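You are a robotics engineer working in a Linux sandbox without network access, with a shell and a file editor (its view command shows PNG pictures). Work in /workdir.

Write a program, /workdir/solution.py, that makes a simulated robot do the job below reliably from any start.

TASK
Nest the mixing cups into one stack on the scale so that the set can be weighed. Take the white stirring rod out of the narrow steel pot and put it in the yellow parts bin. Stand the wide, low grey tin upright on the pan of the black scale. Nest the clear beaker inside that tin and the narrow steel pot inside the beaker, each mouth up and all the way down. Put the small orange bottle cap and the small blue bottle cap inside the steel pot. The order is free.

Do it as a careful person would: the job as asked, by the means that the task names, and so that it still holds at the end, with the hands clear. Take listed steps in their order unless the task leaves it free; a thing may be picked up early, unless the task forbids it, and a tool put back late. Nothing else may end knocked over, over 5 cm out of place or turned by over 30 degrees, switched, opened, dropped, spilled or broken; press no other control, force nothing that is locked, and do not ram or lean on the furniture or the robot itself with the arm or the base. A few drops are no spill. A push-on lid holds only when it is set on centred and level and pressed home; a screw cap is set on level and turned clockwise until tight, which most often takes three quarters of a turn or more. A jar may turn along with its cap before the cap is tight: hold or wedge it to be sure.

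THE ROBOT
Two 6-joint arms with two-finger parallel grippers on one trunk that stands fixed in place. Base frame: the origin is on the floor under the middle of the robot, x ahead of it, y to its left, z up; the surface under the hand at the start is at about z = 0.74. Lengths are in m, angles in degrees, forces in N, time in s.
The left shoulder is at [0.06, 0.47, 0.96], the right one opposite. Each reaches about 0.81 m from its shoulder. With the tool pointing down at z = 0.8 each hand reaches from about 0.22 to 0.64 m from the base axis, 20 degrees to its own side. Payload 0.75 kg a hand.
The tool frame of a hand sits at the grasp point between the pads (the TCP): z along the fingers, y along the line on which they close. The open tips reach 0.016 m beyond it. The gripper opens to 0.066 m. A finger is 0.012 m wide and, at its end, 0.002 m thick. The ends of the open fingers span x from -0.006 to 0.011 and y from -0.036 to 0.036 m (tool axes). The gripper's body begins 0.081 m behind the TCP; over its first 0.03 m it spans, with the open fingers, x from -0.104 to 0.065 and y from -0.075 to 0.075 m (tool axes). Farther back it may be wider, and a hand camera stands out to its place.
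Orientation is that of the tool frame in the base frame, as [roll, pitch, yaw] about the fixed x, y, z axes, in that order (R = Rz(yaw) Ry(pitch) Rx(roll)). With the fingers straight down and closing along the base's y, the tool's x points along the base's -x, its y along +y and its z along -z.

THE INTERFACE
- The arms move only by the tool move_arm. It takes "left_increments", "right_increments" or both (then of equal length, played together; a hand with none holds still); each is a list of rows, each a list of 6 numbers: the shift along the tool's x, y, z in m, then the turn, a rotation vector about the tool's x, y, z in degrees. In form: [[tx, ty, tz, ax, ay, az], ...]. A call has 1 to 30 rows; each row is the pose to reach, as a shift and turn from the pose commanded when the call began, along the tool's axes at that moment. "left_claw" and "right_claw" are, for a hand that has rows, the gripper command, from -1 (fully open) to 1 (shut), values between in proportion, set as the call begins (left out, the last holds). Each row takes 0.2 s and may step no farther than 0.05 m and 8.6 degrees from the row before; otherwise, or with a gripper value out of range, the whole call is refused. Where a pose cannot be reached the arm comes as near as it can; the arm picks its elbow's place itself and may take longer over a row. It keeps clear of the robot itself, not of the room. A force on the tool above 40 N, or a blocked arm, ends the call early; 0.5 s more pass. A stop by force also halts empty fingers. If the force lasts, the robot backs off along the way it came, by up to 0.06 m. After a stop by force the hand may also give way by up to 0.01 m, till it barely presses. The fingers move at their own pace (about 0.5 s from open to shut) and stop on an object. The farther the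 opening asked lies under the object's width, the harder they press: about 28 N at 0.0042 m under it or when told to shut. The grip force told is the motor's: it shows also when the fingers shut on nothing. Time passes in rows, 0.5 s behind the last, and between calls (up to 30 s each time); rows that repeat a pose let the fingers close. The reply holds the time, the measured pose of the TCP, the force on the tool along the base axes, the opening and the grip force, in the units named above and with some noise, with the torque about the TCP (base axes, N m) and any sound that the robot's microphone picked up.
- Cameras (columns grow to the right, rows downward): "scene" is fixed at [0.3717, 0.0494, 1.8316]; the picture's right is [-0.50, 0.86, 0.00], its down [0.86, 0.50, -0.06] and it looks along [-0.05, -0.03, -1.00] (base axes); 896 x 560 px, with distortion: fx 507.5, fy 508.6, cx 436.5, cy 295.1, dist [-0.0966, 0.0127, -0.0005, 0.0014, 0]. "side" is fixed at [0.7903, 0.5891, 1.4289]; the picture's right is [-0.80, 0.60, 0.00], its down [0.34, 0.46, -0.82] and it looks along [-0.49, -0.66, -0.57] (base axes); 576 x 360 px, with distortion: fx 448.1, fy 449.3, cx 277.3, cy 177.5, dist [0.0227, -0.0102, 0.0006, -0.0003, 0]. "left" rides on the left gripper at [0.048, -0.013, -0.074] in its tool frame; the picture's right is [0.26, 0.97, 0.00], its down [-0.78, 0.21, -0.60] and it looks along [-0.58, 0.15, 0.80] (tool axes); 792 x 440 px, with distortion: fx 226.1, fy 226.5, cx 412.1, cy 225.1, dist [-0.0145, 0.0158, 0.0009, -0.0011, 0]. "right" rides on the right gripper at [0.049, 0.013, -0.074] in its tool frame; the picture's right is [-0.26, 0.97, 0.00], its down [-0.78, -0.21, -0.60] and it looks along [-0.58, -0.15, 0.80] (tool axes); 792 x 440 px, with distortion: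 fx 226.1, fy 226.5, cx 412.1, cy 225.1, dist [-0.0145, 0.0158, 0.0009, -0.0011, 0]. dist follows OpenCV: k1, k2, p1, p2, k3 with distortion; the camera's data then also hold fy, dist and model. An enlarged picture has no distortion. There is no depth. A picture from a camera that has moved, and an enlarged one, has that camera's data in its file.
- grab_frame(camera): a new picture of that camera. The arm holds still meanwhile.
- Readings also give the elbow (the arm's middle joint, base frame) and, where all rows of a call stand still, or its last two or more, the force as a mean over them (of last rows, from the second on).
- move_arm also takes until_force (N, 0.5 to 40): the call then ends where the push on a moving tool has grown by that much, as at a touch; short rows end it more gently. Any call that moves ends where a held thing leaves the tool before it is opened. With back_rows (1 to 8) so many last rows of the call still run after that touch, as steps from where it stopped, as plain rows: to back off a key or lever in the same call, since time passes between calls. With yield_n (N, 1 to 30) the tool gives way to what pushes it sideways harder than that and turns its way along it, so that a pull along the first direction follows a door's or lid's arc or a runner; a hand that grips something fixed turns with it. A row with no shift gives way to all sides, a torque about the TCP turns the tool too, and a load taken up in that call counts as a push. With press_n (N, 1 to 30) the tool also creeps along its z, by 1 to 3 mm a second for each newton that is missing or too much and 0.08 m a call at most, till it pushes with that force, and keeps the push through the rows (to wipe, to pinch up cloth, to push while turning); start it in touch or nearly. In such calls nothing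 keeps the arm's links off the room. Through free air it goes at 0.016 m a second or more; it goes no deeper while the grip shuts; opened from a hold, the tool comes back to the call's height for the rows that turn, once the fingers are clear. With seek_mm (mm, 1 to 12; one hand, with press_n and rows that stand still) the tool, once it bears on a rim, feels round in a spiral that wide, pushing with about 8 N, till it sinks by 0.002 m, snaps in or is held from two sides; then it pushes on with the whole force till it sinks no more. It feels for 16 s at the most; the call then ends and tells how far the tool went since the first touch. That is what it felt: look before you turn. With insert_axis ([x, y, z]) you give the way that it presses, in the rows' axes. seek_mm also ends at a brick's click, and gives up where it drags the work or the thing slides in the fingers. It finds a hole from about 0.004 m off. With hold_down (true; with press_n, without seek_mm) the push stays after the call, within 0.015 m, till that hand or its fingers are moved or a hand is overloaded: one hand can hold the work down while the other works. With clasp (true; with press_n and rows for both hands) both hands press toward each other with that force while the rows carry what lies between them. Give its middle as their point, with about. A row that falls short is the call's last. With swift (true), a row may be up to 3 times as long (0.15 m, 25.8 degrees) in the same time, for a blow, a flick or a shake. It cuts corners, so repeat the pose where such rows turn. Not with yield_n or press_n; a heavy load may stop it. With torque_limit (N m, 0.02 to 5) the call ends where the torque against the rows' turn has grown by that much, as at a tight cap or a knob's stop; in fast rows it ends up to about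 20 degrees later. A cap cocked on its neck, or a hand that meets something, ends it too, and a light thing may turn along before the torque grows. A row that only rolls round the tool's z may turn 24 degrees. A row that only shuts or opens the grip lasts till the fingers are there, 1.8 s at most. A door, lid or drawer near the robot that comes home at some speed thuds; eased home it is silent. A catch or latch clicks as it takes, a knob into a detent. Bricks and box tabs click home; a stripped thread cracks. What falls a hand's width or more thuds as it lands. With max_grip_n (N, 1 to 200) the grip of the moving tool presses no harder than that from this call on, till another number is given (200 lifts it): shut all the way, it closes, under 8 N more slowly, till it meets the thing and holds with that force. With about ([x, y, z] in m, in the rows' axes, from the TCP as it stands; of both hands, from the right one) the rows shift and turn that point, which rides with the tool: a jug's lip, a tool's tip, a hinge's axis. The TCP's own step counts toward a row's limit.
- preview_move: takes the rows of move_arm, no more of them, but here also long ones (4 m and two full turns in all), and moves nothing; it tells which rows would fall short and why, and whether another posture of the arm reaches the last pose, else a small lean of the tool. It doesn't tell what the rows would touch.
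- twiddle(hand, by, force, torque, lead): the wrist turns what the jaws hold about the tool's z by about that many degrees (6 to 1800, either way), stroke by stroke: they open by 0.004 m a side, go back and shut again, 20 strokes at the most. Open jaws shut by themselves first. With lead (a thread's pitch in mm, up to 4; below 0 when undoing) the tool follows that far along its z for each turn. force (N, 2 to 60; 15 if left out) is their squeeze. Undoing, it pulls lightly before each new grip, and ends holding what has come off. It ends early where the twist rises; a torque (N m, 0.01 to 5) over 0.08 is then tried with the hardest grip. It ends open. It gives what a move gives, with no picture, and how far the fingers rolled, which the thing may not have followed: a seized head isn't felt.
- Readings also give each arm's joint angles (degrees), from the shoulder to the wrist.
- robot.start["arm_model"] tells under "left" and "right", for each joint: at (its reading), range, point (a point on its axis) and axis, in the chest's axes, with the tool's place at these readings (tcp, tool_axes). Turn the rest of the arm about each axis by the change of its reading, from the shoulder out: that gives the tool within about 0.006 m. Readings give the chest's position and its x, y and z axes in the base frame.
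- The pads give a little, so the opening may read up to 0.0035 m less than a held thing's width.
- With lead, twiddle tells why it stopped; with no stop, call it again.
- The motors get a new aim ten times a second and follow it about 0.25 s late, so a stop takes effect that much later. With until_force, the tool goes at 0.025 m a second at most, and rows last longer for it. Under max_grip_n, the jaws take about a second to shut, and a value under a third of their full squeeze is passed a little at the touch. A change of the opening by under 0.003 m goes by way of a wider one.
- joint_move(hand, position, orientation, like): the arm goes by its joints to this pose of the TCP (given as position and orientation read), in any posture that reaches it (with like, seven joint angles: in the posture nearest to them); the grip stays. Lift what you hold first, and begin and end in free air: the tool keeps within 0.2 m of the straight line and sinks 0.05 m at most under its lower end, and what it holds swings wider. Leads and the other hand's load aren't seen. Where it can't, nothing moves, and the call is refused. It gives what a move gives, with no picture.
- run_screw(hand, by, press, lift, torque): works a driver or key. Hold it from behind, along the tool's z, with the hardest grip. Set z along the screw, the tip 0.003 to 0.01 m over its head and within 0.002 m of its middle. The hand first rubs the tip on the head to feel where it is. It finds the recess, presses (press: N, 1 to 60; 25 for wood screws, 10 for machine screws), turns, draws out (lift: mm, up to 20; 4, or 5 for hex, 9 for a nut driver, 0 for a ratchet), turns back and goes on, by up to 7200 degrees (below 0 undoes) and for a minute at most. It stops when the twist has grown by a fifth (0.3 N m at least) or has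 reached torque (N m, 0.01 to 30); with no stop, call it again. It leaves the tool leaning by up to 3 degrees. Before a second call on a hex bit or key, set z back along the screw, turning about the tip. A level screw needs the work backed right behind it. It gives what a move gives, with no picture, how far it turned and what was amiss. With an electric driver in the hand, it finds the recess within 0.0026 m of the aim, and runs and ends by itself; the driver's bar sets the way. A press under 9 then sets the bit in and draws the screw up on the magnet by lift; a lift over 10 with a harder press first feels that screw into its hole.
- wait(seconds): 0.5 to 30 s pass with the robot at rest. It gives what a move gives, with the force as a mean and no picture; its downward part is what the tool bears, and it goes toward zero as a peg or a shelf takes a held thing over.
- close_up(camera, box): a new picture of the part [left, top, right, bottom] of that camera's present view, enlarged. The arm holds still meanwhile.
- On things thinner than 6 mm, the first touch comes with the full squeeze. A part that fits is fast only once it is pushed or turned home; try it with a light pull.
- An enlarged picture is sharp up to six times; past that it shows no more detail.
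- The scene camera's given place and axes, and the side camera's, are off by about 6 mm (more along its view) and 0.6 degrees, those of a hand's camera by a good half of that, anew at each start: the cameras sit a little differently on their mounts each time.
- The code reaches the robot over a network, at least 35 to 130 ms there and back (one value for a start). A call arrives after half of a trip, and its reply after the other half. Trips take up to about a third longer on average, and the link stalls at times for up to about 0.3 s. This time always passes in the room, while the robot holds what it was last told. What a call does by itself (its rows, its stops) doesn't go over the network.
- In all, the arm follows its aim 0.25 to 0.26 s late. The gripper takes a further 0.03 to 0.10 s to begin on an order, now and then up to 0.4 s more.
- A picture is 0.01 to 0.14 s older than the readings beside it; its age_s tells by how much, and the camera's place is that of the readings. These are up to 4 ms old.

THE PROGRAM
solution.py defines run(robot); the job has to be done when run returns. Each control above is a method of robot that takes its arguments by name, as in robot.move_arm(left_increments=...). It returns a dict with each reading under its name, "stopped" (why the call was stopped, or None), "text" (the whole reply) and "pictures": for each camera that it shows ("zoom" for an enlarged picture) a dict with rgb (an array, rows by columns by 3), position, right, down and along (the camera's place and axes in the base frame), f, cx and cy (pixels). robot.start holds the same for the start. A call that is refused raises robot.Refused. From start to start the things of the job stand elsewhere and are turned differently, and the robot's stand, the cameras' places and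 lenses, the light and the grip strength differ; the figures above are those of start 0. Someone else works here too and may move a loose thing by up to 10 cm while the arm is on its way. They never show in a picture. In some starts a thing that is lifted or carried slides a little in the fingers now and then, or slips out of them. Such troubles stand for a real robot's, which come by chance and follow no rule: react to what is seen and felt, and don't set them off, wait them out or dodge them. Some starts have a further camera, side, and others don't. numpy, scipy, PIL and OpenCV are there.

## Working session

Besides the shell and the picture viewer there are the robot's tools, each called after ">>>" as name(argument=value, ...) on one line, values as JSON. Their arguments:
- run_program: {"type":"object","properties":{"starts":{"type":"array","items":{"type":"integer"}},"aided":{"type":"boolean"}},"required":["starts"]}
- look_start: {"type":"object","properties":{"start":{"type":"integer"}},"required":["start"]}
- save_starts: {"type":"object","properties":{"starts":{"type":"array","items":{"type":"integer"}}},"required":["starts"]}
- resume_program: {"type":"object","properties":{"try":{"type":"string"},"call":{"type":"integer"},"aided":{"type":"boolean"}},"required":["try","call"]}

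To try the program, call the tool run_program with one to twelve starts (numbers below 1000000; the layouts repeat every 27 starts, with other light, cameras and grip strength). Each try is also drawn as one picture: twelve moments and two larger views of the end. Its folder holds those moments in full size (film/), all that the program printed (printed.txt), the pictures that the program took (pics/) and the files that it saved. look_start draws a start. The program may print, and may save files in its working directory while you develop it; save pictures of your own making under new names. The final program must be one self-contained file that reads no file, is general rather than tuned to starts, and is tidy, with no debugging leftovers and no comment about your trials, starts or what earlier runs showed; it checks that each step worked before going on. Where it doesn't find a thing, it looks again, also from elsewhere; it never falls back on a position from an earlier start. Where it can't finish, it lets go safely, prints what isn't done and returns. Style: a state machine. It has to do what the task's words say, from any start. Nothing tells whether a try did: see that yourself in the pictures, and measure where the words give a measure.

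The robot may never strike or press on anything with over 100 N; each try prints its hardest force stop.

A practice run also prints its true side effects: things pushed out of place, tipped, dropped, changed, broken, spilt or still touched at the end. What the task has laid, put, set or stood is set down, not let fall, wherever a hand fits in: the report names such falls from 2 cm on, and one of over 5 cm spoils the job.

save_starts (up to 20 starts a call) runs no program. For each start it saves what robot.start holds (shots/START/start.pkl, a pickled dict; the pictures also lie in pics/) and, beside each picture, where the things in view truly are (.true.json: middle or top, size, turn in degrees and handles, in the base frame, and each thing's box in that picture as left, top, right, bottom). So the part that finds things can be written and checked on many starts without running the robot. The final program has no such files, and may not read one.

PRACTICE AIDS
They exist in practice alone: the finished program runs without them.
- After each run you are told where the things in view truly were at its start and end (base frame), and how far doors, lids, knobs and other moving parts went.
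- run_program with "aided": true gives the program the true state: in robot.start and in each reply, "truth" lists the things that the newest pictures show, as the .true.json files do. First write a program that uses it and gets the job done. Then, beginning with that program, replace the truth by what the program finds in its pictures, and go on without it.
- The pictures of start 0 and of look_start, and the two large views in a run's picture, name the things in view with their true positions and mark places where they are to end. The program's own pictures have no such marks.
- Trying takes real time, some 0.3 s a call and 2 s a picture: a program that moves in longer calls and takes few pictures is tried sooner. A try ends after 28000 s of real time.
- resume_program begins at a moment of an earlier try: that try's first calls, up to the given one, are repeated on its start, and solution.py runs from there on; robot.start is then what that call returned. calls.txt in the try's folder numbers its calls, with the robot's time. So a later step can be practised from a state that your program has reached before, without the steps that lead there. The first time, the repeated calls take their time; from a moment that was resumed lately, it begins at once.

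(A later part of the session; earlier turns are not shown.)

```bash
cd /workdir && ls && wc -l head.py vis.py kin.py things.py plan.py job.py dev.py build.py && cat build.py head.py && cat job.py
```

```text
__pycache__
build.py
dev.py
dv.py
e_all.py
e_jam.py
e_pinch.py
ex.py
head.py
job.py
kin.py
ld.py
lib.py
mont.py
old
pics
plan.py
runs
shots
solution.py
start0
t1.py
t10.py
t11.py
t12.py
t13.py
t14.py
t15.py
t16.py
t17.py
t18.py
t2.py
t3.py
t4.py
t5.py
t6.py
t7.py
t8.py
t9.py
tab.py
tab2.py
things.py
v
vis.py
    8 head.py
  353 vis.py
  273 kin.py
  323 things.py
  241 plan.py
  313 job.py
   68 dev.py
   10 build.py
 1589 total
import re,sys
head=open('head.py').read(); body=[]
for f in ('vis','kin','things','plan','job'):
    t=open(f+'.py').read()
    body.append(re.sub(r'^(from \S+ import .*|import .*)\n','',t,flags=re.M).strip('\n'))
s=head+'\n'+'\n\n\n'.join(body)+'\n'
if 'final' not in sys.argv:
    s+='\n\n'+open('dev.py').read()
    for extra in sys.argv[1:]: s+='\n'+open(extra).read()
open('solution.py','w').write(s); compile(s,'solution.py','exec'); print(len(s.split('\n')),'lines')
"""Nest the tin, the beaker and the pot on the scale, with the caps in the pot and the rod in the bin."""
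import math
from collections import Counter, namedtuple
from enum import Enum

import cv2
import numpy as np
from scipy.spatial.transform import Rotation
from plan import *
from enum import Enum, auto

State = Enum("State", "SURVEY PLAN APPROACH GRASP CARRY ALIGN LOWER RELEASE RECOVER FINISH")
PARKS = ((0.27, 0.39, 1.08), (0.2, 0.6, 1.12))
LOOKOUT = (0.3, 0.2, 1.06)


class Setback(Exception):
    """A step did not work."""


class Job:
    """The state machine. Each state does its step, checks it and names the next state."""

    def __init__(self, robot):
        self.link = Link(robot)
        self.hands = [Hand(self.link, "left"), Hand(self.link, "right")]
        self.bench = Bench()
        self.planner = Planner(self.bench, self.hands)
        self.biases = {hand: [] for hand in self.hands}
        self.transfer = self.hand = self.load = None
        self.trail, self.setbacks = [], 0

    def run(self):
        for hand in self.hands:
            self.park(hand)
            hand.calibrate()
        state = State.SURVEY
        while state is not State.FINISH:
            try:
                state = getattr(self, state.name.lower())()
            except (Setback, Blocked, self.link.robot.Refused) as trouble:
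                print(f"{state.name.lower()}: {trouble}")
                self.setbacks += 1
                state = State.RECOVER if self.setbacks < 25 else State.FINISH
        self.finish()

    # Looking

    def fixed_camera(self, name):
        def look(points=None):
            view = self.link.picture(name, None if points is None else self.link.lens[name].project(points))
            for hand in self.hands:
                for hull in hand.hulls():
                    view.hide(hull)
            return view
        return look

    def other_cameras(self):
        """Further views of the bench: with the arms elsewhere, from the side, and from each hand."""
        for hand in self.hands:
            self.park(hand, PARKS[1])
        yield self.fixed_camera("scene")
        if "side" in self.link.lens:
            yield self.fixed_camera("side")
        for hand in self.hands:
            self.park(hand)
            self.park(hand, LOOKOUT)
            yield hand.look
            self.park(hand)

    def held_pose(self):
        return Pose(self.hand.tip + self.hand.axes @ self.load.centre, self.hand.axes @ self.load.axes)

    def hold(self, pose):
        self.load = Pose(self.hand.axes.T @ (pose.centre - self.hand.tip), self.hand.axes.T @ pose.axes)

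    def sight(self, name, shift, lean=0.0, shape=None):
        """Find a standing thing with the working hand's camera and set the hand right by it."""
        known, shape = self.bench.at[name], shape or SHAPES[name]
        view = self.hand.look(self.bench.around(shape, known, min(shift, 0.02) + 0.004))
        if self.load:
            view.hide(self.held_pose().points(SHAPES[self.transfer.name].corners), 8)
        found = locate(view, shape, known, [shift, shift, 0.7 * shift], lean)
        if found.support < 0.5 or found.seen < 0.15:
            raise Setback(f"the {name} is not where it was seen")
        self.hand.anchor(view, found, known)
        return view

    def check_grip(self):
        low, high = self.transfer.grip.widths
        if not low < self.hand.opening < high:
            raise Setback(f"the {self.transfer.name} is not held as it should be")

    def measure_load(self):
        """See how the vessel hangs in the fingers now."""
        self.check_grip()
        name, guess = self.transfer.name, self.held_pose()
        if name in VESSELS:
            view = self.hand.look(self.bench.around(SHAPES[name], guess, 0.015))
            found = locate(view, SHAPES[name], guess, [0.005] * 3, 7)
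            if found.support < 0.7:
                found = best_of([found, locate(view, SHAPES[name], guess, [0.012] * 3, 18)])
            if found.support < 0.45:
                raise Setback(f"the {name} is not to be made out in the fingers")
            self.hold(found)

    # Moving

    def park(self, hand, place=PARKS[0]):
        """Rise clear of the things and go where the cameras see the bench."""
        place = np.array(place) * [1, 1 if hand.name == "left" else -1, 1] + hand.bias
        hand.travel([(ceiling(hand, *hand.goal), hand.goal[1]), (place, hand.posture(place, 0))], 0.04)

    def upright_at(self, top):
        """The tool's pose that holds the load upright with its top at a place."""
        tip = top
        for _ in range(3):
            axes = self.transfer.attitude(tip)
            axes = swing(axes @ self.hand.skew @ self.load.axis, UP) @ axes
            tip = top - axes @ self.hand.skew @ self.load.centre
        return tip, axes

    def route(self, goal):
        """Stops that carry the load to a pose as low as it clears the other things."""
        hand, name = self.hand, self.transfer.name
        corners = SHAPES[name].corners
        hull = np.vstack([corners, corners + 0.5 * (corners.mean(0) - corners) * UP])
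        rigid = np.vstack([gripper_points(hand.opening), self.load.points(hull)])
        ignored = [name] + [other for other in self.bench.at if self.bench.is_in(other, name)]
        start, parts = hand.goal, np.linspace(0, 1, 24)
        for level in start[0][2] + np.arange(0, 0.16, 0.005):
            ends = [np.r_[tip[:2], level] for tip, _ in (start, goal)]
            way = [ends[0] + part * (ends[1] - ends[0]) for part in parts]
            if all(self.bench.clearance(tip + rigid @ self.transfer.attitude(tip).T, ignored) > 0.013 for tip in way):
                break
        return [(ends[0], start[1]), (ends[1], goal[1]), goal]

    def carry_through(self, stops):
        self.trail += [(tip - self.hand.bias, axes) for tip, axes in stops]
        self.hand.travel(stops, 0.025)
        self.check_grip()

    def touch_down(self, gap):
        """Sink until the load bears on what lies about `gap` under it."""
        for depth in (gap + 0.005, 0.005, 0.005, 0.005):
            if self.hand.sink(depth) > 0.003:
                return
        raise Setback(f"nothing bears the {self.transfer.name}")

    def let_go(self):
        self.hand.grip(self.transfer.grip.release)
        self.load = None
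        self.hand.move(self.hand.tip + 0.04 * UP, pace=0.012)

    # States

    def survey(self):
        self.bench.survey(self.fixed_camera("scene"), afresh=True)
        if self.bench.missing():
            for camera in self.other_cameras():
                self.bench.survey(camera, afresh=False)
                if not self.bench.missing():
                    break
            for hand in self.hands:
                self.park(hand)
        return State.PLAN

    def plan(self):
        for hand in self.hands:
            seen = self.biases[hand] or sum(self.biases.values(), [])
            hand.rebase(np.median(seen, 0) if seen else np.zeros(3))
        self.transfer = self.planner.next()
        if not self.transfer:
            return State.FINISH
        self.hand = self.transfer.hand
        return State.APPROACH

    def approach(self):
        hand, transfer = self.hand, self.transfer
        hand.grip(transfer.grip.opening)
        tip, axes = transfer.look_pose()
        hand.travel([(ceiling(hand, tip, axes), axes), (tip, axes)], 0.04)
        mark = "pot" if transfer.name == "rod" and transfer.leans else transfer.name
        self.sight(mark, 0.025 if self.biases[hand] else 0.035, 7 if mark in VESSELS else 0)
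        self.biases[hand].append(hand.bias)
        hand.move(*transfer.near_pose(), within=0.002)
        if mark == transfer.name:
            self.sight(mark, 0.008, 3 if mark in VESSELS else 0)
        return State.GRASP

    def grasp(self):
        hand, transfer = self.hand, self.transfer
        hand.move(*transfer.pick_pose(), pace=0.01, within=0.0015)
        self.hold(transfer.source)
        self.trail = [(hand.goal[0] - hand.bias, hand.goal[1])]
        hand.grip(0)
        self.check_grip()
        if transfer.name == "rod":
            self.carry_through([transfer.lifted_pose()])
        else:
            self.carry_through([(hand.goal[0] + 0.016 * UP, hand.goal[1])])
            self.measure_load()
            if angle_between(self.held_pose().axis, UP) > 12:
                raise Setback(f"the {transfer.name} hangs askew")
        return State.CARRY

    def carry(self):
        hand, transfer = self.hand, self.transfer
        if transfer.name == "rod":
            over = transfer.lay_pose(0.155)
            self.carry_through([(np.r_[hand.goal[0][:2], max(hand.goal[0][2], over[0][2] + 0.04)], hand.goal[1]),
                                (over[0] + 0.04 * UP, over[1]), over])
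        else:
            self.carry_through(self.route(transfer.pose(transfer.beside())))
        return State.ALIGN

    def align(self):
        bench, hand, transfer = self.bench, self.hand, self.transfer
        if transfer.host in ("scale", "bin"):
            before = bench.at[transfer.host].centre
            if not bench.confirm(self.fixed_camera("scene")(), transfer.host) or np.linalg.norm(bench.at[transfer.host].centre - before) > 0.008:
                raise Setback(f"the {transfer.host} is not where it was seen")
        self.measure_load()
        if transfer.host in VESSELS:
            self.sight_host()
        return State.LOWER

    def sight_host(self):
        """Measure the host from beside it, then follow it while the load moves over its mouth."""
        bench, hand, transfer = self.bench, self.hand, self.transfer
        mark, shape = transfer.host, None
        if bench.is_in(transfer.host, "tin"):
            view = self.sight("tin", 0.018, 6)
            inner = locate(view, SHAPES[mark], bench.at[mark], [0.008, 0.008, 0.003])
            if inner.support < 0.5:
                raise Setback(f"the {mark} is not in the tin")
            transfer.target = transfer.target + inner.centre - bench.at[mark].centre
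            bench.at[mark] = Pose(inner.centre)
            mark, shape = "tin", Pair(SHAPES["tin"], SHAPES[mark], inner.centre - bench.at["tin"].centre)
        else:
            self.sight(mark, 0.018, 6)
        beside, hover = transfer.beside(), transfer.hover()
        for part in (0.5, 1.0):
            self.carry_through([self.upright_at(beside + part * (hover - beside))])
            self.measure_load()
            self.sight(mark, 0.005, 0, shape)

    def lower(self):
        hand, transfer = self.hand, self.transfer
        if transfer.name == "rod":
            hand.move(*transfer.lay_pose(0.008), pace=0.02)
            hand.sink(0.008)
        elif transfer.host in VESSELS:
            self.enter_mouth()
            depth = self.held_pose().centre[2] - transfer.target[2]
            if transfer.name == "pot":
                depth = min(depth, hand.tip[2] - self.bench.at["beaker"].centre[2])
            if transfer.name in CAPS:
                hand.sink(depth)
            elif hand.sink(depth - 0.008) > 0.006:
                raise Setback(f"the {transfer.name} sticks in the {transfer.host}")
            else:
                self.touch_down(0.008)
        else:
            hand.move(*self.upright_at(transfer.hover()), pace=0.015, within=0.003)
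            self.touch_down(HOVER)
        self.check_grip()
        return State.RELEASE

    def enter_mouth(self):
        """Bring the load's foot into the host's mouth; where it meets the rim, lift it and try a little aside."""
        hand, transfer = self.hand, self.transfer
        out, across = about_up(hand.heading(transfer.target)).T[:2] * 0.003
        for aside in (0 * out, out, -out, across, -across, 2 * out, -2 * out, out + across, out - across, across - out, -out - across):
            tip, axes = self.upright_at(transfer.hover() + aside)
            hand.move(tip, axes, pace=0.01, within=0.001)
            if hand.sink(HOVER + 0.01) < 0.005:
                return
            hand.move(tip + 0.004 * UP, axes, pace=0.01)
            self.measure_load()
        raise Setback(f"the {transfer.name} does not go into the {transfer.host}")

    def release(self):
        bench, hand, transfer = self.bench, self.hand, self.transfer
        self.let_go()
        if transfer.name != "rod":
            bench.at[transfer.name] = Pose(transfer.target)
        if transfer.name in CAPS and transfer.host:
            self.hand.look(bench.around(SHAPES["pot"], bench.at["pot"], 0.01))
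            bench.potted.add(transfer.name)
        elif transfer.name in VESSELS:
            self.sight(transfer.name, 0.008, 3)
        self.park(hand)
        self.transfer = None
        return State.SURVEY

    def recover(self):
        """Put back what is still held, the way it came, and get out of the way."""
        hand, transfer = self.hand, self.transfer
        if transfer:
            self.planner.failures[transfer.key] += 1
            if self.load and hand.opening > transfer.grip.widths[0]:
                stops = [(tip + hand.bias, axes) for tip, axes in reversed(self.trail)]
                self.trail = self.trail[:1]
                hand.travel([(np.r_[hand.tip[:2], max(hand.tip[2], stops[0][0][2])], hand.goal[1])] + stops[:-1]
                            + [(stops[-1][0] + 0.01 * UP, stops[-1][1])], 0.02)
                hand.sink(0.01)
            if self.load:
                self.let_go()
        self.transfer = None
        for hand in self.hands:
            self.park(hand)
        return State.SURVEY

    def finish(self):
        undone = [f"the {name} is not in or on the {host}" for name, host in HOST.items() if not self.bench.is_done(name)]
        print("Not done: " + "; ".join(undone) + "." if undone else "Done: the cups are nested on the scale.")


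def run(robot):
    Job(robot).run()
```

```bash
cd /workdir && cat things.py
```

```text
from kin import *
BENCH = 0.74
AREA = np.array([[0.19, -0.52], [0.68, 0.44]])
WARMTH = (0.5, 0.2, -0.7)
VESSELS = ("tin", "beaker", "pot")
CAPS = ("blue cap", "orange cap")
HOST = {"rod": "bin", "tin": "scale", "beaker": "tin", "blue cap": "pot", "orange cap": "pot", "pot": "beaker"}


def scale_wire():
    """The scale's top and its display, from the middle of its pan."""
    parts = []
    for quarter, (x, y) in enumerate([(0.074, 0.067), (-0.11, 0.067), (-0.11, -0.067), (0.074, -0.067)]):
        parts.append(arc(0.018, 0, quarter * np.pi / 2, (quarter + 1) * np.pi / 2, 4) + [x, y, 0, 0, 0, 0, 0])
    parts += [segment((-0.11, y, 0), (0.074, y, 0), 22) for y in (-0.085, 0.085)]
    parts += [segment((x, -0.067, 0), (x, 0.067, 0), 16) for x in (-0.128, 0.092)]
    parts += [segment((x, -0.03, 0), (x, 0.03, 0), 8) for x in (-0.118, -0.092)]
    parts += [segment((-0.118, y, 0), (-0.092, y, 0), 4) for y in (-0.03, 0.03)]
    return Wire(parts, 0.085)


SHAPES = {
    "scale": scale_wire(),
    "bin": Block(np.vstack([box_corners((-0.116, 0.116), (-0.075, 0.075), [0]),
                            box_corners((-0.112, 0.112), (-0.069, 0.069), [-0.125])]), 0.1, WARMTH),
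    "rod": Block(box_corners((-0.079, 0.079), (-0.006, 0.006), (-0.0025, 0.0025)), 0.03),
    "tin": Cylinder([(0.0445, -0.001), (0.0425, 0)], (0.044, 0.041), 0.06, 0.7),
    "beaker": Cylinder([(0.0355, -0.001), (0.0337, -0.001)], (0.035, 0.035), 0.095, 0.2),
    "pot": Cylinder([(0.0315, 0), (0.0285, 0)], (0.031, 0.031), 0.08, 0.7),
    **{cap: Cylinder([(0.018, -0.0005)], (0.018, 0.018), 0.016, 1.0, WARMTH) for cap in CAPS},
}
HEIGHT = {"scale": 0.018, "bin": 0.125, "rod": 0.0025, **{name: SHAPES[name].height for name in VESSELS + CAPS}}
FLOOR_DEPTH = {"scale": 0.0, "bin": 0.121, "tin": 0.056, "beaker": 0.092, "pot": 0.077}
ROD_LEAN = math.radians(30)


def level_grid(low, high, step, z):
    x, y = np.meshgrid(np.arange(low[0], high[0], step), np.arange(low[1], high[1], step), indexing="ij")
    return np.stack([x, y, np.full_like(x, z)], -1)


def bench_white(view):
    """The colour of the bare bench in a picture."""
    pixels = view.project(level_grid((0.3, -0.4), (0.65, 0.4), 0.005, BENCH))
    colours = view.sample(view.rgb, pixels)[view.shows(pixels)].astype(float)
    colours = colours[np.ptp(colours, axis=1) <= np.percentile(np.ptp(colours, axis=1), 80)]
    return np.median(colours[colours.sum(1) >= np.percentile(colours.sum(1), 40)], 0)


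def colour_mask(view, name, white):
    """Where a picture has the colour of the bin or of a cap."""
    red, green, blue = cv2.split(cv2.GaussianBlur(np.float32(view.rgb / white), (0, 0), 0.8))
    warmth = (red - blue) / (red + green + blue + 0.15)
    hue = (green - blue) / np.where(np.abs(red - blue) > 1e-3, red - blue, 1e-3)
    if name == "blue cap":
        return warmth < -0.07
    return (warmth > 0.1) & (hue > 0.35) & ((hue > 0.655) if name == "bin" else (hue < 0.67))


def blobs(view, mask, z):
    """The patches of a mask that lie over the work area, largest first: their places on a level and their areas."""
    _, _, stats, middles = cv2.connectedComponentsWithStats(np.uint8(mask & (view.hidden == 0)))
    found = []
    for index in 1 + np.argsort(-stats[1:, cv2.CC_STAT_AREA])[:60]:
        place = view.on_level(middles[index], z)
        if (AREA[0] < place[:2]).all() and (place[:2] < AREA[1]).all() and view.depth(place) > 0:
            found.append((place, stats[index, cv2.CC_STAT_AREA] * view.pixel_size(place) ** 2))
    return found


def candidates(view, shape, z, attitudes, count, low=AREA[0], high=AREA[1]):
    """The likeliest poses of a shape whose origin lies on a level, by a coarse sweep over part of the bench."""
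    step = shape.size / 12
    shrink = 2 ** int(np.clip(round(math.log2(step / abs(view.pixel_size(np.r_[(low + high) / 2, z])))), 0, 3))
    tile = level_grid((-0.08, -0.08), (0.08, 0.08), step, 0).reshape(-1, 3)
    places, scores, turned = [], [], []
    for middle in level_grid(low + 0.08, high + 0.07, 0.16, z).reshape(-1, 3):
        for axes in attitudes if view.depth(middle) > 0.05 else ():
            score = sweep(view, shape, Pose(middle, axes), np.c_[tile, 0 * tile], shrink)
            best = best_apart(tile, score, 3, 0.4 * shape.size)
            places += list(middle + tile[best])
            scores += list(score[best])
            turned += [axes] * len(best)
    facing = np.array([axes[:, 0] + axes[:, 2] for axes in turned]) * 0.4 * shape.size
    return [Pose(places[i], turned[i])
            for i in best_apart(np.c_[places, facing], np.array(scores), count, 0.5 * shape.size)]


def best_of(poses):
    return max(poses, key=lambda pose: pose.score, default=None)


def whiteness(view, white, points):
    """How bright a picture is at some points of space, as a share of the bench's brightness."""
    return (view.sample(view.rgb, view.project(points)) / white).min(-1)


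def leaning_rod(pot, azimuth):
    """The pose of the rod as it rests across the pot; its x axis points to its upper end."""
    axes = about_up(azimuth) @ turn([0, ROD_LEAN - np.pi / 2, 0]) @ turn([np.pi / 2, 0, 0])
    return Pose(pot.centre + about_up(azimuth) @ [0.019, 0, -0.004], axes)


def lying_stripes(view, z, count):
    """The likeliest poses of the rod lying on a level: bright stripes of its width and length."""
    step, middle = 0.002, np.r_[AREA.mean(0), z]
    grid = level_grid((-0.52, -0.52), (0.52, 0.52), step, 0)
    tone = np.log(view.rgb[..., 2] + np.float32(8))
    found = []
    for angle in np.radians(np.arange(0, 180, 3)):
        places = middle + grid @ about_up(angle).T
        pixels = view.project(places)
        strip = cv2.blur(view.sample(tone, pixels), (2, 9))
        ridge = strip - np.maximum(np.roll(strip, 5, 1), np.roll(strip, -5, 1))
        ridge *= view.shows(pixels) & ((AREA[0] < places[..., :2]) & (places[..., :2] < AREA[1])).all(-1)
        ridge = np.clip(ridge, -0.05, 0.25)
        body = np.sort([np.roll(ridge, k, 0) for k in range(-32, 33, 8)], 0)[:5].mean(0)
        body -= np.maximum(np.maximum(np.roll(ridge, 48, 0), np.roll(ridge, -48, 0)), 0)
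        best = np.unravel_index(body.argmax(), body.shape)
        found.append(Pose(places[best], about_up(angle)))
        found[-1].score = body[best]
    return [found[i] for i in best_apart(np.array([pose.centre for pose in found]),
                                         np.array([pose.score for pose in found]), count, 0.03)]


class Bench:
    """What is known of the things: a pose for each one that was last seen, in the scene camera's frame."""

    def __init__(self):
        self.at = {}
        self.potted = set()
        self.ground = np.empty((0, 2), np.float32)

    def local(self, name, points):
        return (points - self.at[name].centre) @ self.at[name].axes

    def beyond(self, name, points):
        """How far points lie outside the ground plan of a thing."""
        shape, local = SHAPES[name], self.local(name, points)[..., :2]
        if isinstance(shape, Cylinder):
            return np.linalg.norm(local, axis=-1) - shape.radius
        out = np.maximum(shape.corners[:, :2].min(0) - local, local - shape.corners[:, :2].max(0))
        return np.linalg.norm(np.maximum(out, 0), axis=-1) + np.minimum(out.max(-1), 0)

    def clearance(self, points, ignored):
        """The least distance from some points to the things; below zero inside one."""
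        least = 1.0
        for name, pose in self.at.items():
            if name in ignored:
                continue
            if name == "rod":
                local = self.local(name, points)
                gaps = np.hypot(np.maximum(np.abs(local[:, 0]) - 0.08, 0), np.linalg.norm(local[:, 1:], axis=1)) - 0.006
            else:
                side, above = self.beyond(name, points), points[:, 2] - pose.centre[2]
                gaps = np.hypot(np.maximum(side, 0), np.maximum(above, 0)) + np.minimum(np.maximum(side, above), 0)
            least = min(least, gaps.min())
        return least

    def outside(self, points):
        """How far points lie outside the part of the bench that the things have stood on."""
        sides = np.roll(self.ground, -1, 0) - self.ground
        normals = unit(np.c_[sides[:, 1], -sides[:, 0]])
        return ((points[..., None, :2] - self.ground) * normals).sum(-1).max(-1)

    def carrier(self, name, place):
        """The innermost thing that a thing at this place stands on or in, if any."""
        order = ("scale", "bin") + VESSELS
        under = [other for other in order[:order.index(name) if name in order else None]
                 if other in self.at and self.beyond(other, place) < -0.005]
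        return under[-1] if under else None

    def rest_height(self, name, place):
        """The height of a thing's origin when it rests at this place."""
        under = self.carrier(name, place)
        return HEIGHT[name] + (self.at[under].centre[2] - FLOOR_DEPTH[under] if under else BENCH)

    def settle(self, view, name, pose):
        """Keep a found pose, slid along the line of sight to where the thing can rest."""
        pixel = view.project(pose.centre)
        place = view.on_level(pixel, BENCH + HEIGHT[name])
        self.at[name] = Pose(view.on_level(pixel, self.rest_height(name, place)), pose.axes)
        plan = np.float32(self.at[name].points(SHAPES[name].corners)[:, :2])
        self.ground = cv2.convexHull(np.vstack([self.ground, plan]))[:, 0]

    def is_in(self, name, host):
        return name in self.at and host in self.at and self.carrier(name, self.at[name].centre) == host

    def is_done(self, name):
        if not self.is_in(name, HOST[name]):
            return False
        if name == "tin":
            return np.abs(self.local("scale", self.at[name].centre)[:2]).max() < 0.028
        return name != "rod" or abs(self.at[name].axes[2, 0]) < 0.1

    def missing(self):
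        return [name for name in SHAPES if name not in self.at]

    @staticmethod
    def around(shape, pose, margin):
        """Points that frame a thing for an enlarged picture."""
        corners = pose.points(shape.corners)
        return np.vstack([corners + margin * step for step in np.vstack([np.eye(3), -np.eye(3)])])

    def confirm(self, view, name):
        """Look for the scale or the bin near its known pose."""
        found = locate(view, SHAPES[name], self.at[name], [0.02, 0.02, 0.005], yaw=6)
        if found.support > 0.55 and found.seen > 0.25:
            self.settle(view, name, found)
            return True
        return False

    def survey(self, camera, afresh):
        """Find things with a camera, which gives a picture, enlarged to some points if asked.

        With `afresh` every known place is doubted; otherwise only the missing things are looked for.
        """
        view = camera()
        white = bench_white(view)
        before = dict(self.at) if afresh else {}
        for name, find in (("scale", self.find_scale), ("bin", self.find_bin)):
            if name in before and not self.confirm(view, name):
                del self.at[name]
            if name not in self.at:
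                find(view, white)
        for name in VESSELS + CAPS + ("rod",) if afresh else ():
            self.at.pop(name, None)
        self.find_vessels(camera, view, before)
        for name in CAPS:
            if name not in self.at:
                self.find_cap(camera, view, white, name)
            if name in self.at and not self.is_in(name, "pot"):
                self.potted.discard(name)
            elif name in self.potted and "pot" in self.at:
                self.at[name] = Pose(self.at["pot"].centre - (FLOOR_DEPTH["pot"] - HEIGHT[name]) * UP)
        if "rod" not in self.at:
            self.find_rod(camera, view, white)

    def find_scale(self, view, _):
        shape, turns = SHAPES["scale"], [about_up(angle) for angle in np.radians(np.arange(-40, 41, 8))]
        found = best_of(locate(view, shape, pose, [0.008, 0.008, 0.008], yaw=6)
                        for pose in candidates(view, shape, BENCH + HEIGHT["scale"], turns, 3))
        if found.support > 0.55 and found.seen > 0.5:
            self.settle(view, "scale", found)

    def find_bin(self, view, white):
        shape, turns = SHAPES["bin"], [about_up(angle) for angle in np.radians(np.arange(0, 180, 8))]
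        top = BENCH + HEIGHT["bin"]
        found = best_of(locate(view, shape, pose, [0.01, 0.01, 0.004], yaw=6)
                        for place, area in blobs(view, colour_mask(view, "bin", white), top - 0.05)[:1] if area > 0.008
                        for pose in candidates(view, shape, top, turns, 2, place[:2] - 0.08, place[:2] + 0.07))
        if found and found.support > 0.5:
            self.settle(view, "bin", found)

    def fit_upright(self, view, name, place):
        """The best fit of an upright thing that is seen near a place."""
        pixel = view.project(place)
        guess = Pose(view.on_level(pixel, self.rest_height(name, place)))
        return locate(view, SHAPES[name], guess, [0.012, 0.012, 0.02])

    def find_vessels(self, camera, view, before):
        """Each one where it was, then anywhere on the bench, then inside the next wider one."""
        def try_at(place, names, least):
            zoom = camera(self.around(SHAPES["tin"], Pose(place), 0.025))
            fits = {name: self.fit_upright(zoom, name, place) for name in names}
            name = max(fits, key=lambda key: fits[key].score)
            if fits[name].score > least:
                self.settle(zoom, name, fits[name])

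        def lacking():
            return [name for name in VESSELS if name not in self.at]

        for name in lacking():
            if name in before:
                try_at(before[name].centre, [name], 0.55)
        tried = []
        for name in lacking():
            for guess in candidates(view, SHAPES[name], BENCH + HEIGHT[name], [np.eye(3)], 6) if name in lacking() else ():
                taken = any(self.beyond(other, guess.centre) < 0 for other in VESSELS if other in self.at)
                if name in lacking() and not taken and all(np.linalg.norm(guess.centre[:2] - p) > 0.008 for p in tried):
                    tried.append(guess.centre[:2])
                    try_at(guess.centre, lacking(), 0.6)
        for name in lacking():
            for host in reversed(VESSELS[:VESSELS.index(name)]):
                if host in self.at and name not in self.at:
                    try_at(self.at[host].centre, [name], 0.7)

    def find_cap(self, camera, view, white, name):
        patches = blobs(view, colour_mask(view, name, white), BENCH + HEIGHT[name])
        sized = sorted((abs(math.log(area / 0.0011)), index) for index, (_, area) in enumerate(patches))
        for place in [patches[index][0] for misfit, index in sized[:3] if misfit < 1.2]:
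            if self.carrier(name, place) != "pot":
                zoom = camera(self.around(SHAPES[name], Pose(place), 0.025))
                found = self.fit_upright(zoom, name, place)
                if found.support > 0.55 and coloured_part(zoom, name, white, found, 0.015) > 0.7:
                    return self.settle(zoom, name, found)

    def find_rod(self, camera, view, white):
        """Leaning in the pot with its white end up, or else lying anywhere."""
        shape = SHAPES["rod"]
        if "pot" in self.at:
            zoom = camera(self.around(SHAPES["pot"], self.at["pot"], 0.05))
            rests = [leaning_rod(self.at["pot"], azimuth) for azimuth in np.radians(np.arange(0, 360, 3))]
            fits = [refine(zoom, shape, rest, rest, np.repeat([0.002, 0.03], 3), [3, 2.5, 2, 1.5, 1.5]) for rest in rests]
            end = segment((0.066, 0, 0), (0.079, 0, 0), 6)[:, :3]
            found = best_of(fit for fit in fits if whiteness(zoom, white, fit.points(end)).max() > 1.0)
            if found and found.score > 0.45:
                self.at["rod"] = found
                return
        for guess in lying_stripes(view, BENCH + 0.008, 6):
            zoom = camera(self.around(shape, guess, 0.02))
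            found = locate(zoom, shape, guess, [0.012, 0.012, 0.015], yaw=4)
            line = found.points(segment((-0.075, 0, 0), (0.075, 0, 0), 20)[:, :3])
            if found.support > 0.5 and np.percentile(whiteness(zoom, white, line), 20) > 0.6:
                return self.settle(zoom, "rod", found)


def coloured_part(view, name, white, pose, radius):
    """The share of a disc about a pose that has the colour of a thing."""
    disc = np.vstack([arc(radius * part, 0, 0, 2 * np.pi, int(40 * part))[:, :3] for part in (0.2, 0.4, 0.6, 0.8, 1)])
    pixels = view.project(pose.points(disc))
    shown = view.shows(pixels)
    return view.sample(np.float32(colour_mask(view, name, white)), pixels)[shown].sum() / max(shown.sum(), 1)
```

```bash
cd /workdir && cat plan.py
```

```text
from things import *
from collections import Counter, namedtuple

# How a thing is gripped: the opening before, the fingers' distance from its axis, their depth under its top,
# the widths that show a good hold, and the opening that lets it go.
Grip = namedtuple("Grip", "opening wall depth widths release")
GRIPS = {
    "rod": Grip(0.04, 0.0, 0.007, (0.001, 0.014), 0.02),
    "tin": Grip(0.034, 0.0432, 0.015, (0.0005, 0.008), 0.012),
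    "beaker": Grip(0.034, 0.0345, 0.015, (0.0005, 0.008), 0.012),
    "pot": Grip(0.03, 0.03, 0.011, (0.0005, 0.008), 0.009),
    **{cap: Grip(0.056, 0.0, 0.009, (0.032, 0.039), 0.04) for cap in CAPS},
}
HOVER = 0.01


def gripper_points(opening):
    """Points all over the underside of a gripper, from between its tips."""
    body = [box_corners(np.linspace(*xs, 4), np.linspace(*ys, 7), [-back]) for xs, ys, back in BODY]
    hulls = finger_hulls(opening)
    blades = [hull[:4] + part * (hull[4:8] - hull[:4]) for hull in hulls[::2] for part in (0.25, 0.5, 0.75)]
    return np.vstack(body + hulls + blades)


def tilt_cost(tilt):
    return max(tilt - 12, 0) ** 2 / 100 + max(12 - tilt, 0) / 30


def ceiling(hand, place, axes):
    """The point over a place from which a hand comes down to it: as high as it easily reaches."""
    lifts = [lift for lift in np.arange(0, 1.04 - place[2], 0.01) if hand.stretch(place + lift * UP, axes) < STRETCH - 0.01]
    return place + max(lifts, default=0) * UP


class Transfer:
    """One way to take a round thing somewhere: the hand, its tilt and yaw, and the side of the wall it pinches."""

    def __init__(self, bench, name, host, target, hand, tilt, yaw, side):
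        self.bench, self.name, self.host, self.target = bench, name, host, target
        self.hand, self.tilt, self.yaw, self.side = hand, tilt, math.radians(yaw), side
        self.grip, self.source = GRIPS[name], bench.at[name]
        self.key = name, hand.name, yaw, side

    def attitude(self, tip):
        return pointing(self.hand.heading(tip) + self.yaw, self.tilt)

    def pose(self, top):
        """The tool's pose when the thing's top is at a place."""
        offset = [0.6 * self.grip.depth * math.tan(math.radians(self.tilt)), self.side * self.grip.wall, -self.grip.depth]
        tip = top
        for _ in range(3):
            tip = top + about_up(self.hand.heading(tip) + self.yaw) @ offset
        return tip, self.attitude(tip)

    def pick_pose(self):
        return self.pose(self.source.centre)

    def look_pose(self):
        tip, axes = self.pose(self.source.centre + (self.grip.depth + 0.06) * UP)
        tip = tip + 0.02 * unit(axes[:, 0] * [1, 1, 0])
        return tip, self.attitude(tip)

    def near_pose(self):
        return self.pose(self.source.centre + (self.grip.depth + 0.015) * UP)

    def hover(self):
        """Where the thing's top is just before it goes down."""
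        mouth = self.bench.at[self.host].centre[2] if self.host else self.target[2] - HEIGHT[self.name]
        return np.r_[self.target[:2], mouth + HEIGHT[self.name] + HOVER]

    def beside(self):
        """Where the thing waits, on the side it comes from, while the camera looks past it at its host."""
        if self.host not in VESSELS:
            return self.hover()
        across = self.attitude(self.target)[:, 1]
        widest = "tin" if self.bench.is_in(self.host, "tin") else self.host
        gap = SHAPES[widest].radius + SHAPES[self.name].radius + 0.016
        return self.hover() + gap * math.copysign(1, (self.source.centre - self.target) @ across) * across

    def stops(self):
        return [self.look_pose(), self.pick_pose(), self.pose(self.beside()), self.pose(self.hover()), self.pose(self.target)]

    def posture_cost(self):
        usual_side = 1 if self.hand.name == "right" else -1
        return tilt_cost(self.tilt) + 4 * abs(self.yaw) + 0.6 * (self.side == -usual_side)

    def cost(self):
        """How awkward this way is: posture, nearness to other things and reach over unknown ground."""
        stops, cost = self.stops(), self.posture_cost()
        if max(self.hand.stretch(*stop) for stop in stops) > STRETCH:
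            return math.inf
        for (tip, axes), opening, ignored in ((stops[1], self.grip.opening, self.ignored_at_pick()),
                                              (stops[-1], self.grip.release, (self.name, self.host) + CAPS)):
            points = tip + gripper_points(opening) @ axes.T
            cost += 400 * max(0.016 - self.bench.clearance(points, ignored), 0)
            cost += 12 * max(self.bench.outside(points[points[:, 0] > tip[0] - 0.03]).max(), 0)
        return cost

    def ignored_at_pick(self):
        return self.name, self.bench.carrier(self.name, self.source.centre)

    def is_possible(self):
        try:
            self.hand.path(self.hand.tip, self.hand.joints(), self.stops(), 0.06)
        except Blocked:
            return False
        return True


class RodTransfer(Transfer):
    """One way to take the rod by an end and lay it in the bin, its free end first."""

    SLOPE = 15

    def __init__(self, bench, hand, end, roll, heading):
        self.bench, self.name, self.host, self.hand = bench, "rod", "bin", hand
        self.grip, self.source = GRIPS["rod"], bench.at["rod"]
        self.along, self.roll = end * self.source.axes[:, 0], roll
        self.azimuth = math.atan2(self.along[1], self.along[0])
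        self.tilt = math.degrees(math.asin(self.along[2])) - self.SLOPE
        self.heading = heading + math.atan2(*bench.at["bin"].axes[1::-1, 0])
        self.skewness = abs(math.sin(heading))
        self.leans = bench.is_in("rod", "pot")
        self.key = "rod", hand.name, end, roll

    def pick_pose(self):
        axes = pointing(self.azimuth, self.tilt, self.roll)
        return self.source.centre + 0.062 * self.along + (self.grip.depth if self.leans else 0) * axes[:, 2], axes

    def look_pose(self):
        tip, axes = self.pick_pose()
        if self.leans:
            return tip - 0.06 * unit(self.along * [1, 1, 0]) + 0.04 * UP, pointing(self.azimuth, 22, self.roll)
        return tip + 0.07 * UP, axes

    def near_pose(self):
        tip, axes = self.pick_pose()
        return tip - 0.03 * axes[:, 2], axes

    def lifted_pose(self):
        tip, axes = self.pick_pose()
        return tip + (0.021 * unit(self.along * [1, 1, 0]) + 0.095 * UP if self.leans else 0.04 * UP), axes

    def lay_pose(self, lift=0.0):
        """Upright in the bin, as deep as the gripper's body clears its rim."""
        tip = self.bench.at["bin"].centre + about_up(self.heading) @ [0.056, 0, lift - 0.088]
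        return tip, pointing(self.heading, 0, self.roll)

    def stops(self):
        return [self.look_pose(), self.pick_pose(), self.lifted_pose(), self.lay_pose(0.155), self.lay_pose()]

    def posture_cost(self):
        yaws = [(heading + math.radians(self.roll) - self.hand.heading(tip) + np.pi) % (2 * np.pi) - np.pi
                for heading, (tip, _) in ((self.azimuth, self.pick_pose()), (self.heading, self.lay_pose()))]
        return 0.3 * abs(yaws[0]) + 0.3 * abs(yaws[1] - yaws[0]) + self.skewness + self.roll / 90


class Planner:
    """Chooses the next transfer."""

    ORDER = ("rod", "tin", "beaker") + CAPS + ("pot",)
    RELAY_COST = 2.5

    def __init__(self, bench, hands):
        self.bench, self.hands = bench, hands
        self.failures = Counter()

    def tries_left(self, name):
        return sum(count for key, count in self.failures.items() if key[0] == name) < 6

    def is_ready(self, name):
        """Whether a thing is to be moved, and everything that must come before that has been done."""
        bench = self.bench
        if name not in bench.at or HOST[name] not in bench.at or bench.is_done(name) or not self.tries_left(name):
            return False
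        if name == "beaker":
            return bench.is_done("tin")
        if name == "pot":
            return bench.is_done("beaker") and not bench.is_in("rod", "pot")
        return name not in CAPS or not bench.is_in("rod", "pot")

    def next(self):
        for name in filter(self.is_ready, self.ORDER):
            transfer = self.best(self.rod_ways())[1] if name == "rod" else self.round_transfer(name)
            if transfer:
                return transfer
        return None

    def best(self, ways):
        """The cheapest way that the arm can follow, with its cost."""
        priced = sorted(((way.cost() + 1.2 * self.failures[way.key], way) for way in ways), key=lambda pair: pair[0])
        return next((pair for pair in priced[:40] if pair[0] < 30 and pair[1].is_possible()), (math.inf, None))

    def rod_ways(self):
        ends = (1,) if self.bench.is_in("rod", "pot") else (1, -1)
        return [RodTransfer(self.bench, hand, end, roll, math.radians(half + off)) for hand in self.hands
                for end in ends for roll in (0, 180) for half in (0, 180) for off in (-30, -15, 0, 15, 30)]

    def ways(self, name, host, target):
        return [Transfer(self.bench, name, host, target, hand, tilt, yaw, side) for hand in self.hands
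                for tilt in range(0, 41, 2) for yaw in (0, -15, 15, -30, 30) for side in ((0,) if name in CAPS else (1, -1))]

    def target(self, name):
        """Where a thing's top is when it is let go at its host."""
        top = self.bench.at[HOST[name]].centre
        if name in CAPS:
            return top + (GRIPS[name].depth - 0.007) * UP
        if name == "tin":
            toward = min(((hand.chain.shoulder + hand.bias - top) * [1, 1, 0] for hand in self.hands),
                         key=lambda way: np.linalg.norm(top + way - self.bench.at[name].centre))
            top = top + unit(toward) * np.clip(np.linalg.norm(toward) - 0.61, 0, 0.014)
        return top + (HEIGHT[name] - FLOOR_DEPTH[HOST[name]]) * UP

    def round_transfer(self, name):
        """Straight to the host, or first to a spot of the bench from which that is much easier."""
        host, target, source = HOST[name], self.target(name), self.bench.at[name]
        cost, choice = self.best(self.ways(name, host, target))
        for spot in self.spots(name, target) if cost > self.RELAY_COST + 1.5 else ():
            first_cost, first = self.best(self.ways(name, None, spot))
            self.bench.at[name] = Pose(spot)
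            total = first_cost + self.best(self.ways(name, host, target))[0] + self.RELAY_COST
            self.bench.at[name] = source
            if total < cost:
                cost, choice = total, first
        return choice

    def spots(self, name, target):
        """Free places on the bench for a thing, those first that need the least reach on its way to a target."""
        bench, radius = self.bench, SHAPES[name].radius
        grid = level_grid(*AREA, 0.01, BENCH + HEIGHT[name]).reshape(-1, 3)
        gaps = np.min([bench.beyond(other, grid) - radius - (0.012 if other == "scale" else 0.025)
                       for other in bench.at if other != name and not bench.is_in(other, name)], 0)
        grid = grid[(gaps > 0) & (bench.outside(grid) < -radius)]

        def strain(end):
            reach = [np.maximum(*(np.linalg.norm((place - hand.chain.shoulder - hand.bias)[..., :2], axis=-1)
                                  for place in (grid, end))) for hand in self.hands]
            return np.maximum(np.min(reach, 0) - 0.58, 0) ** 2

        merit = -strain(bench.at[name].centre) - strain(target) - 0.004 * np.linalg.norm(grid - bench.at[name].centre, axis=1)
        return [grid[index] for index in best_apart(grid, merit, 6, 0.025)] if len(grid) else []
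```

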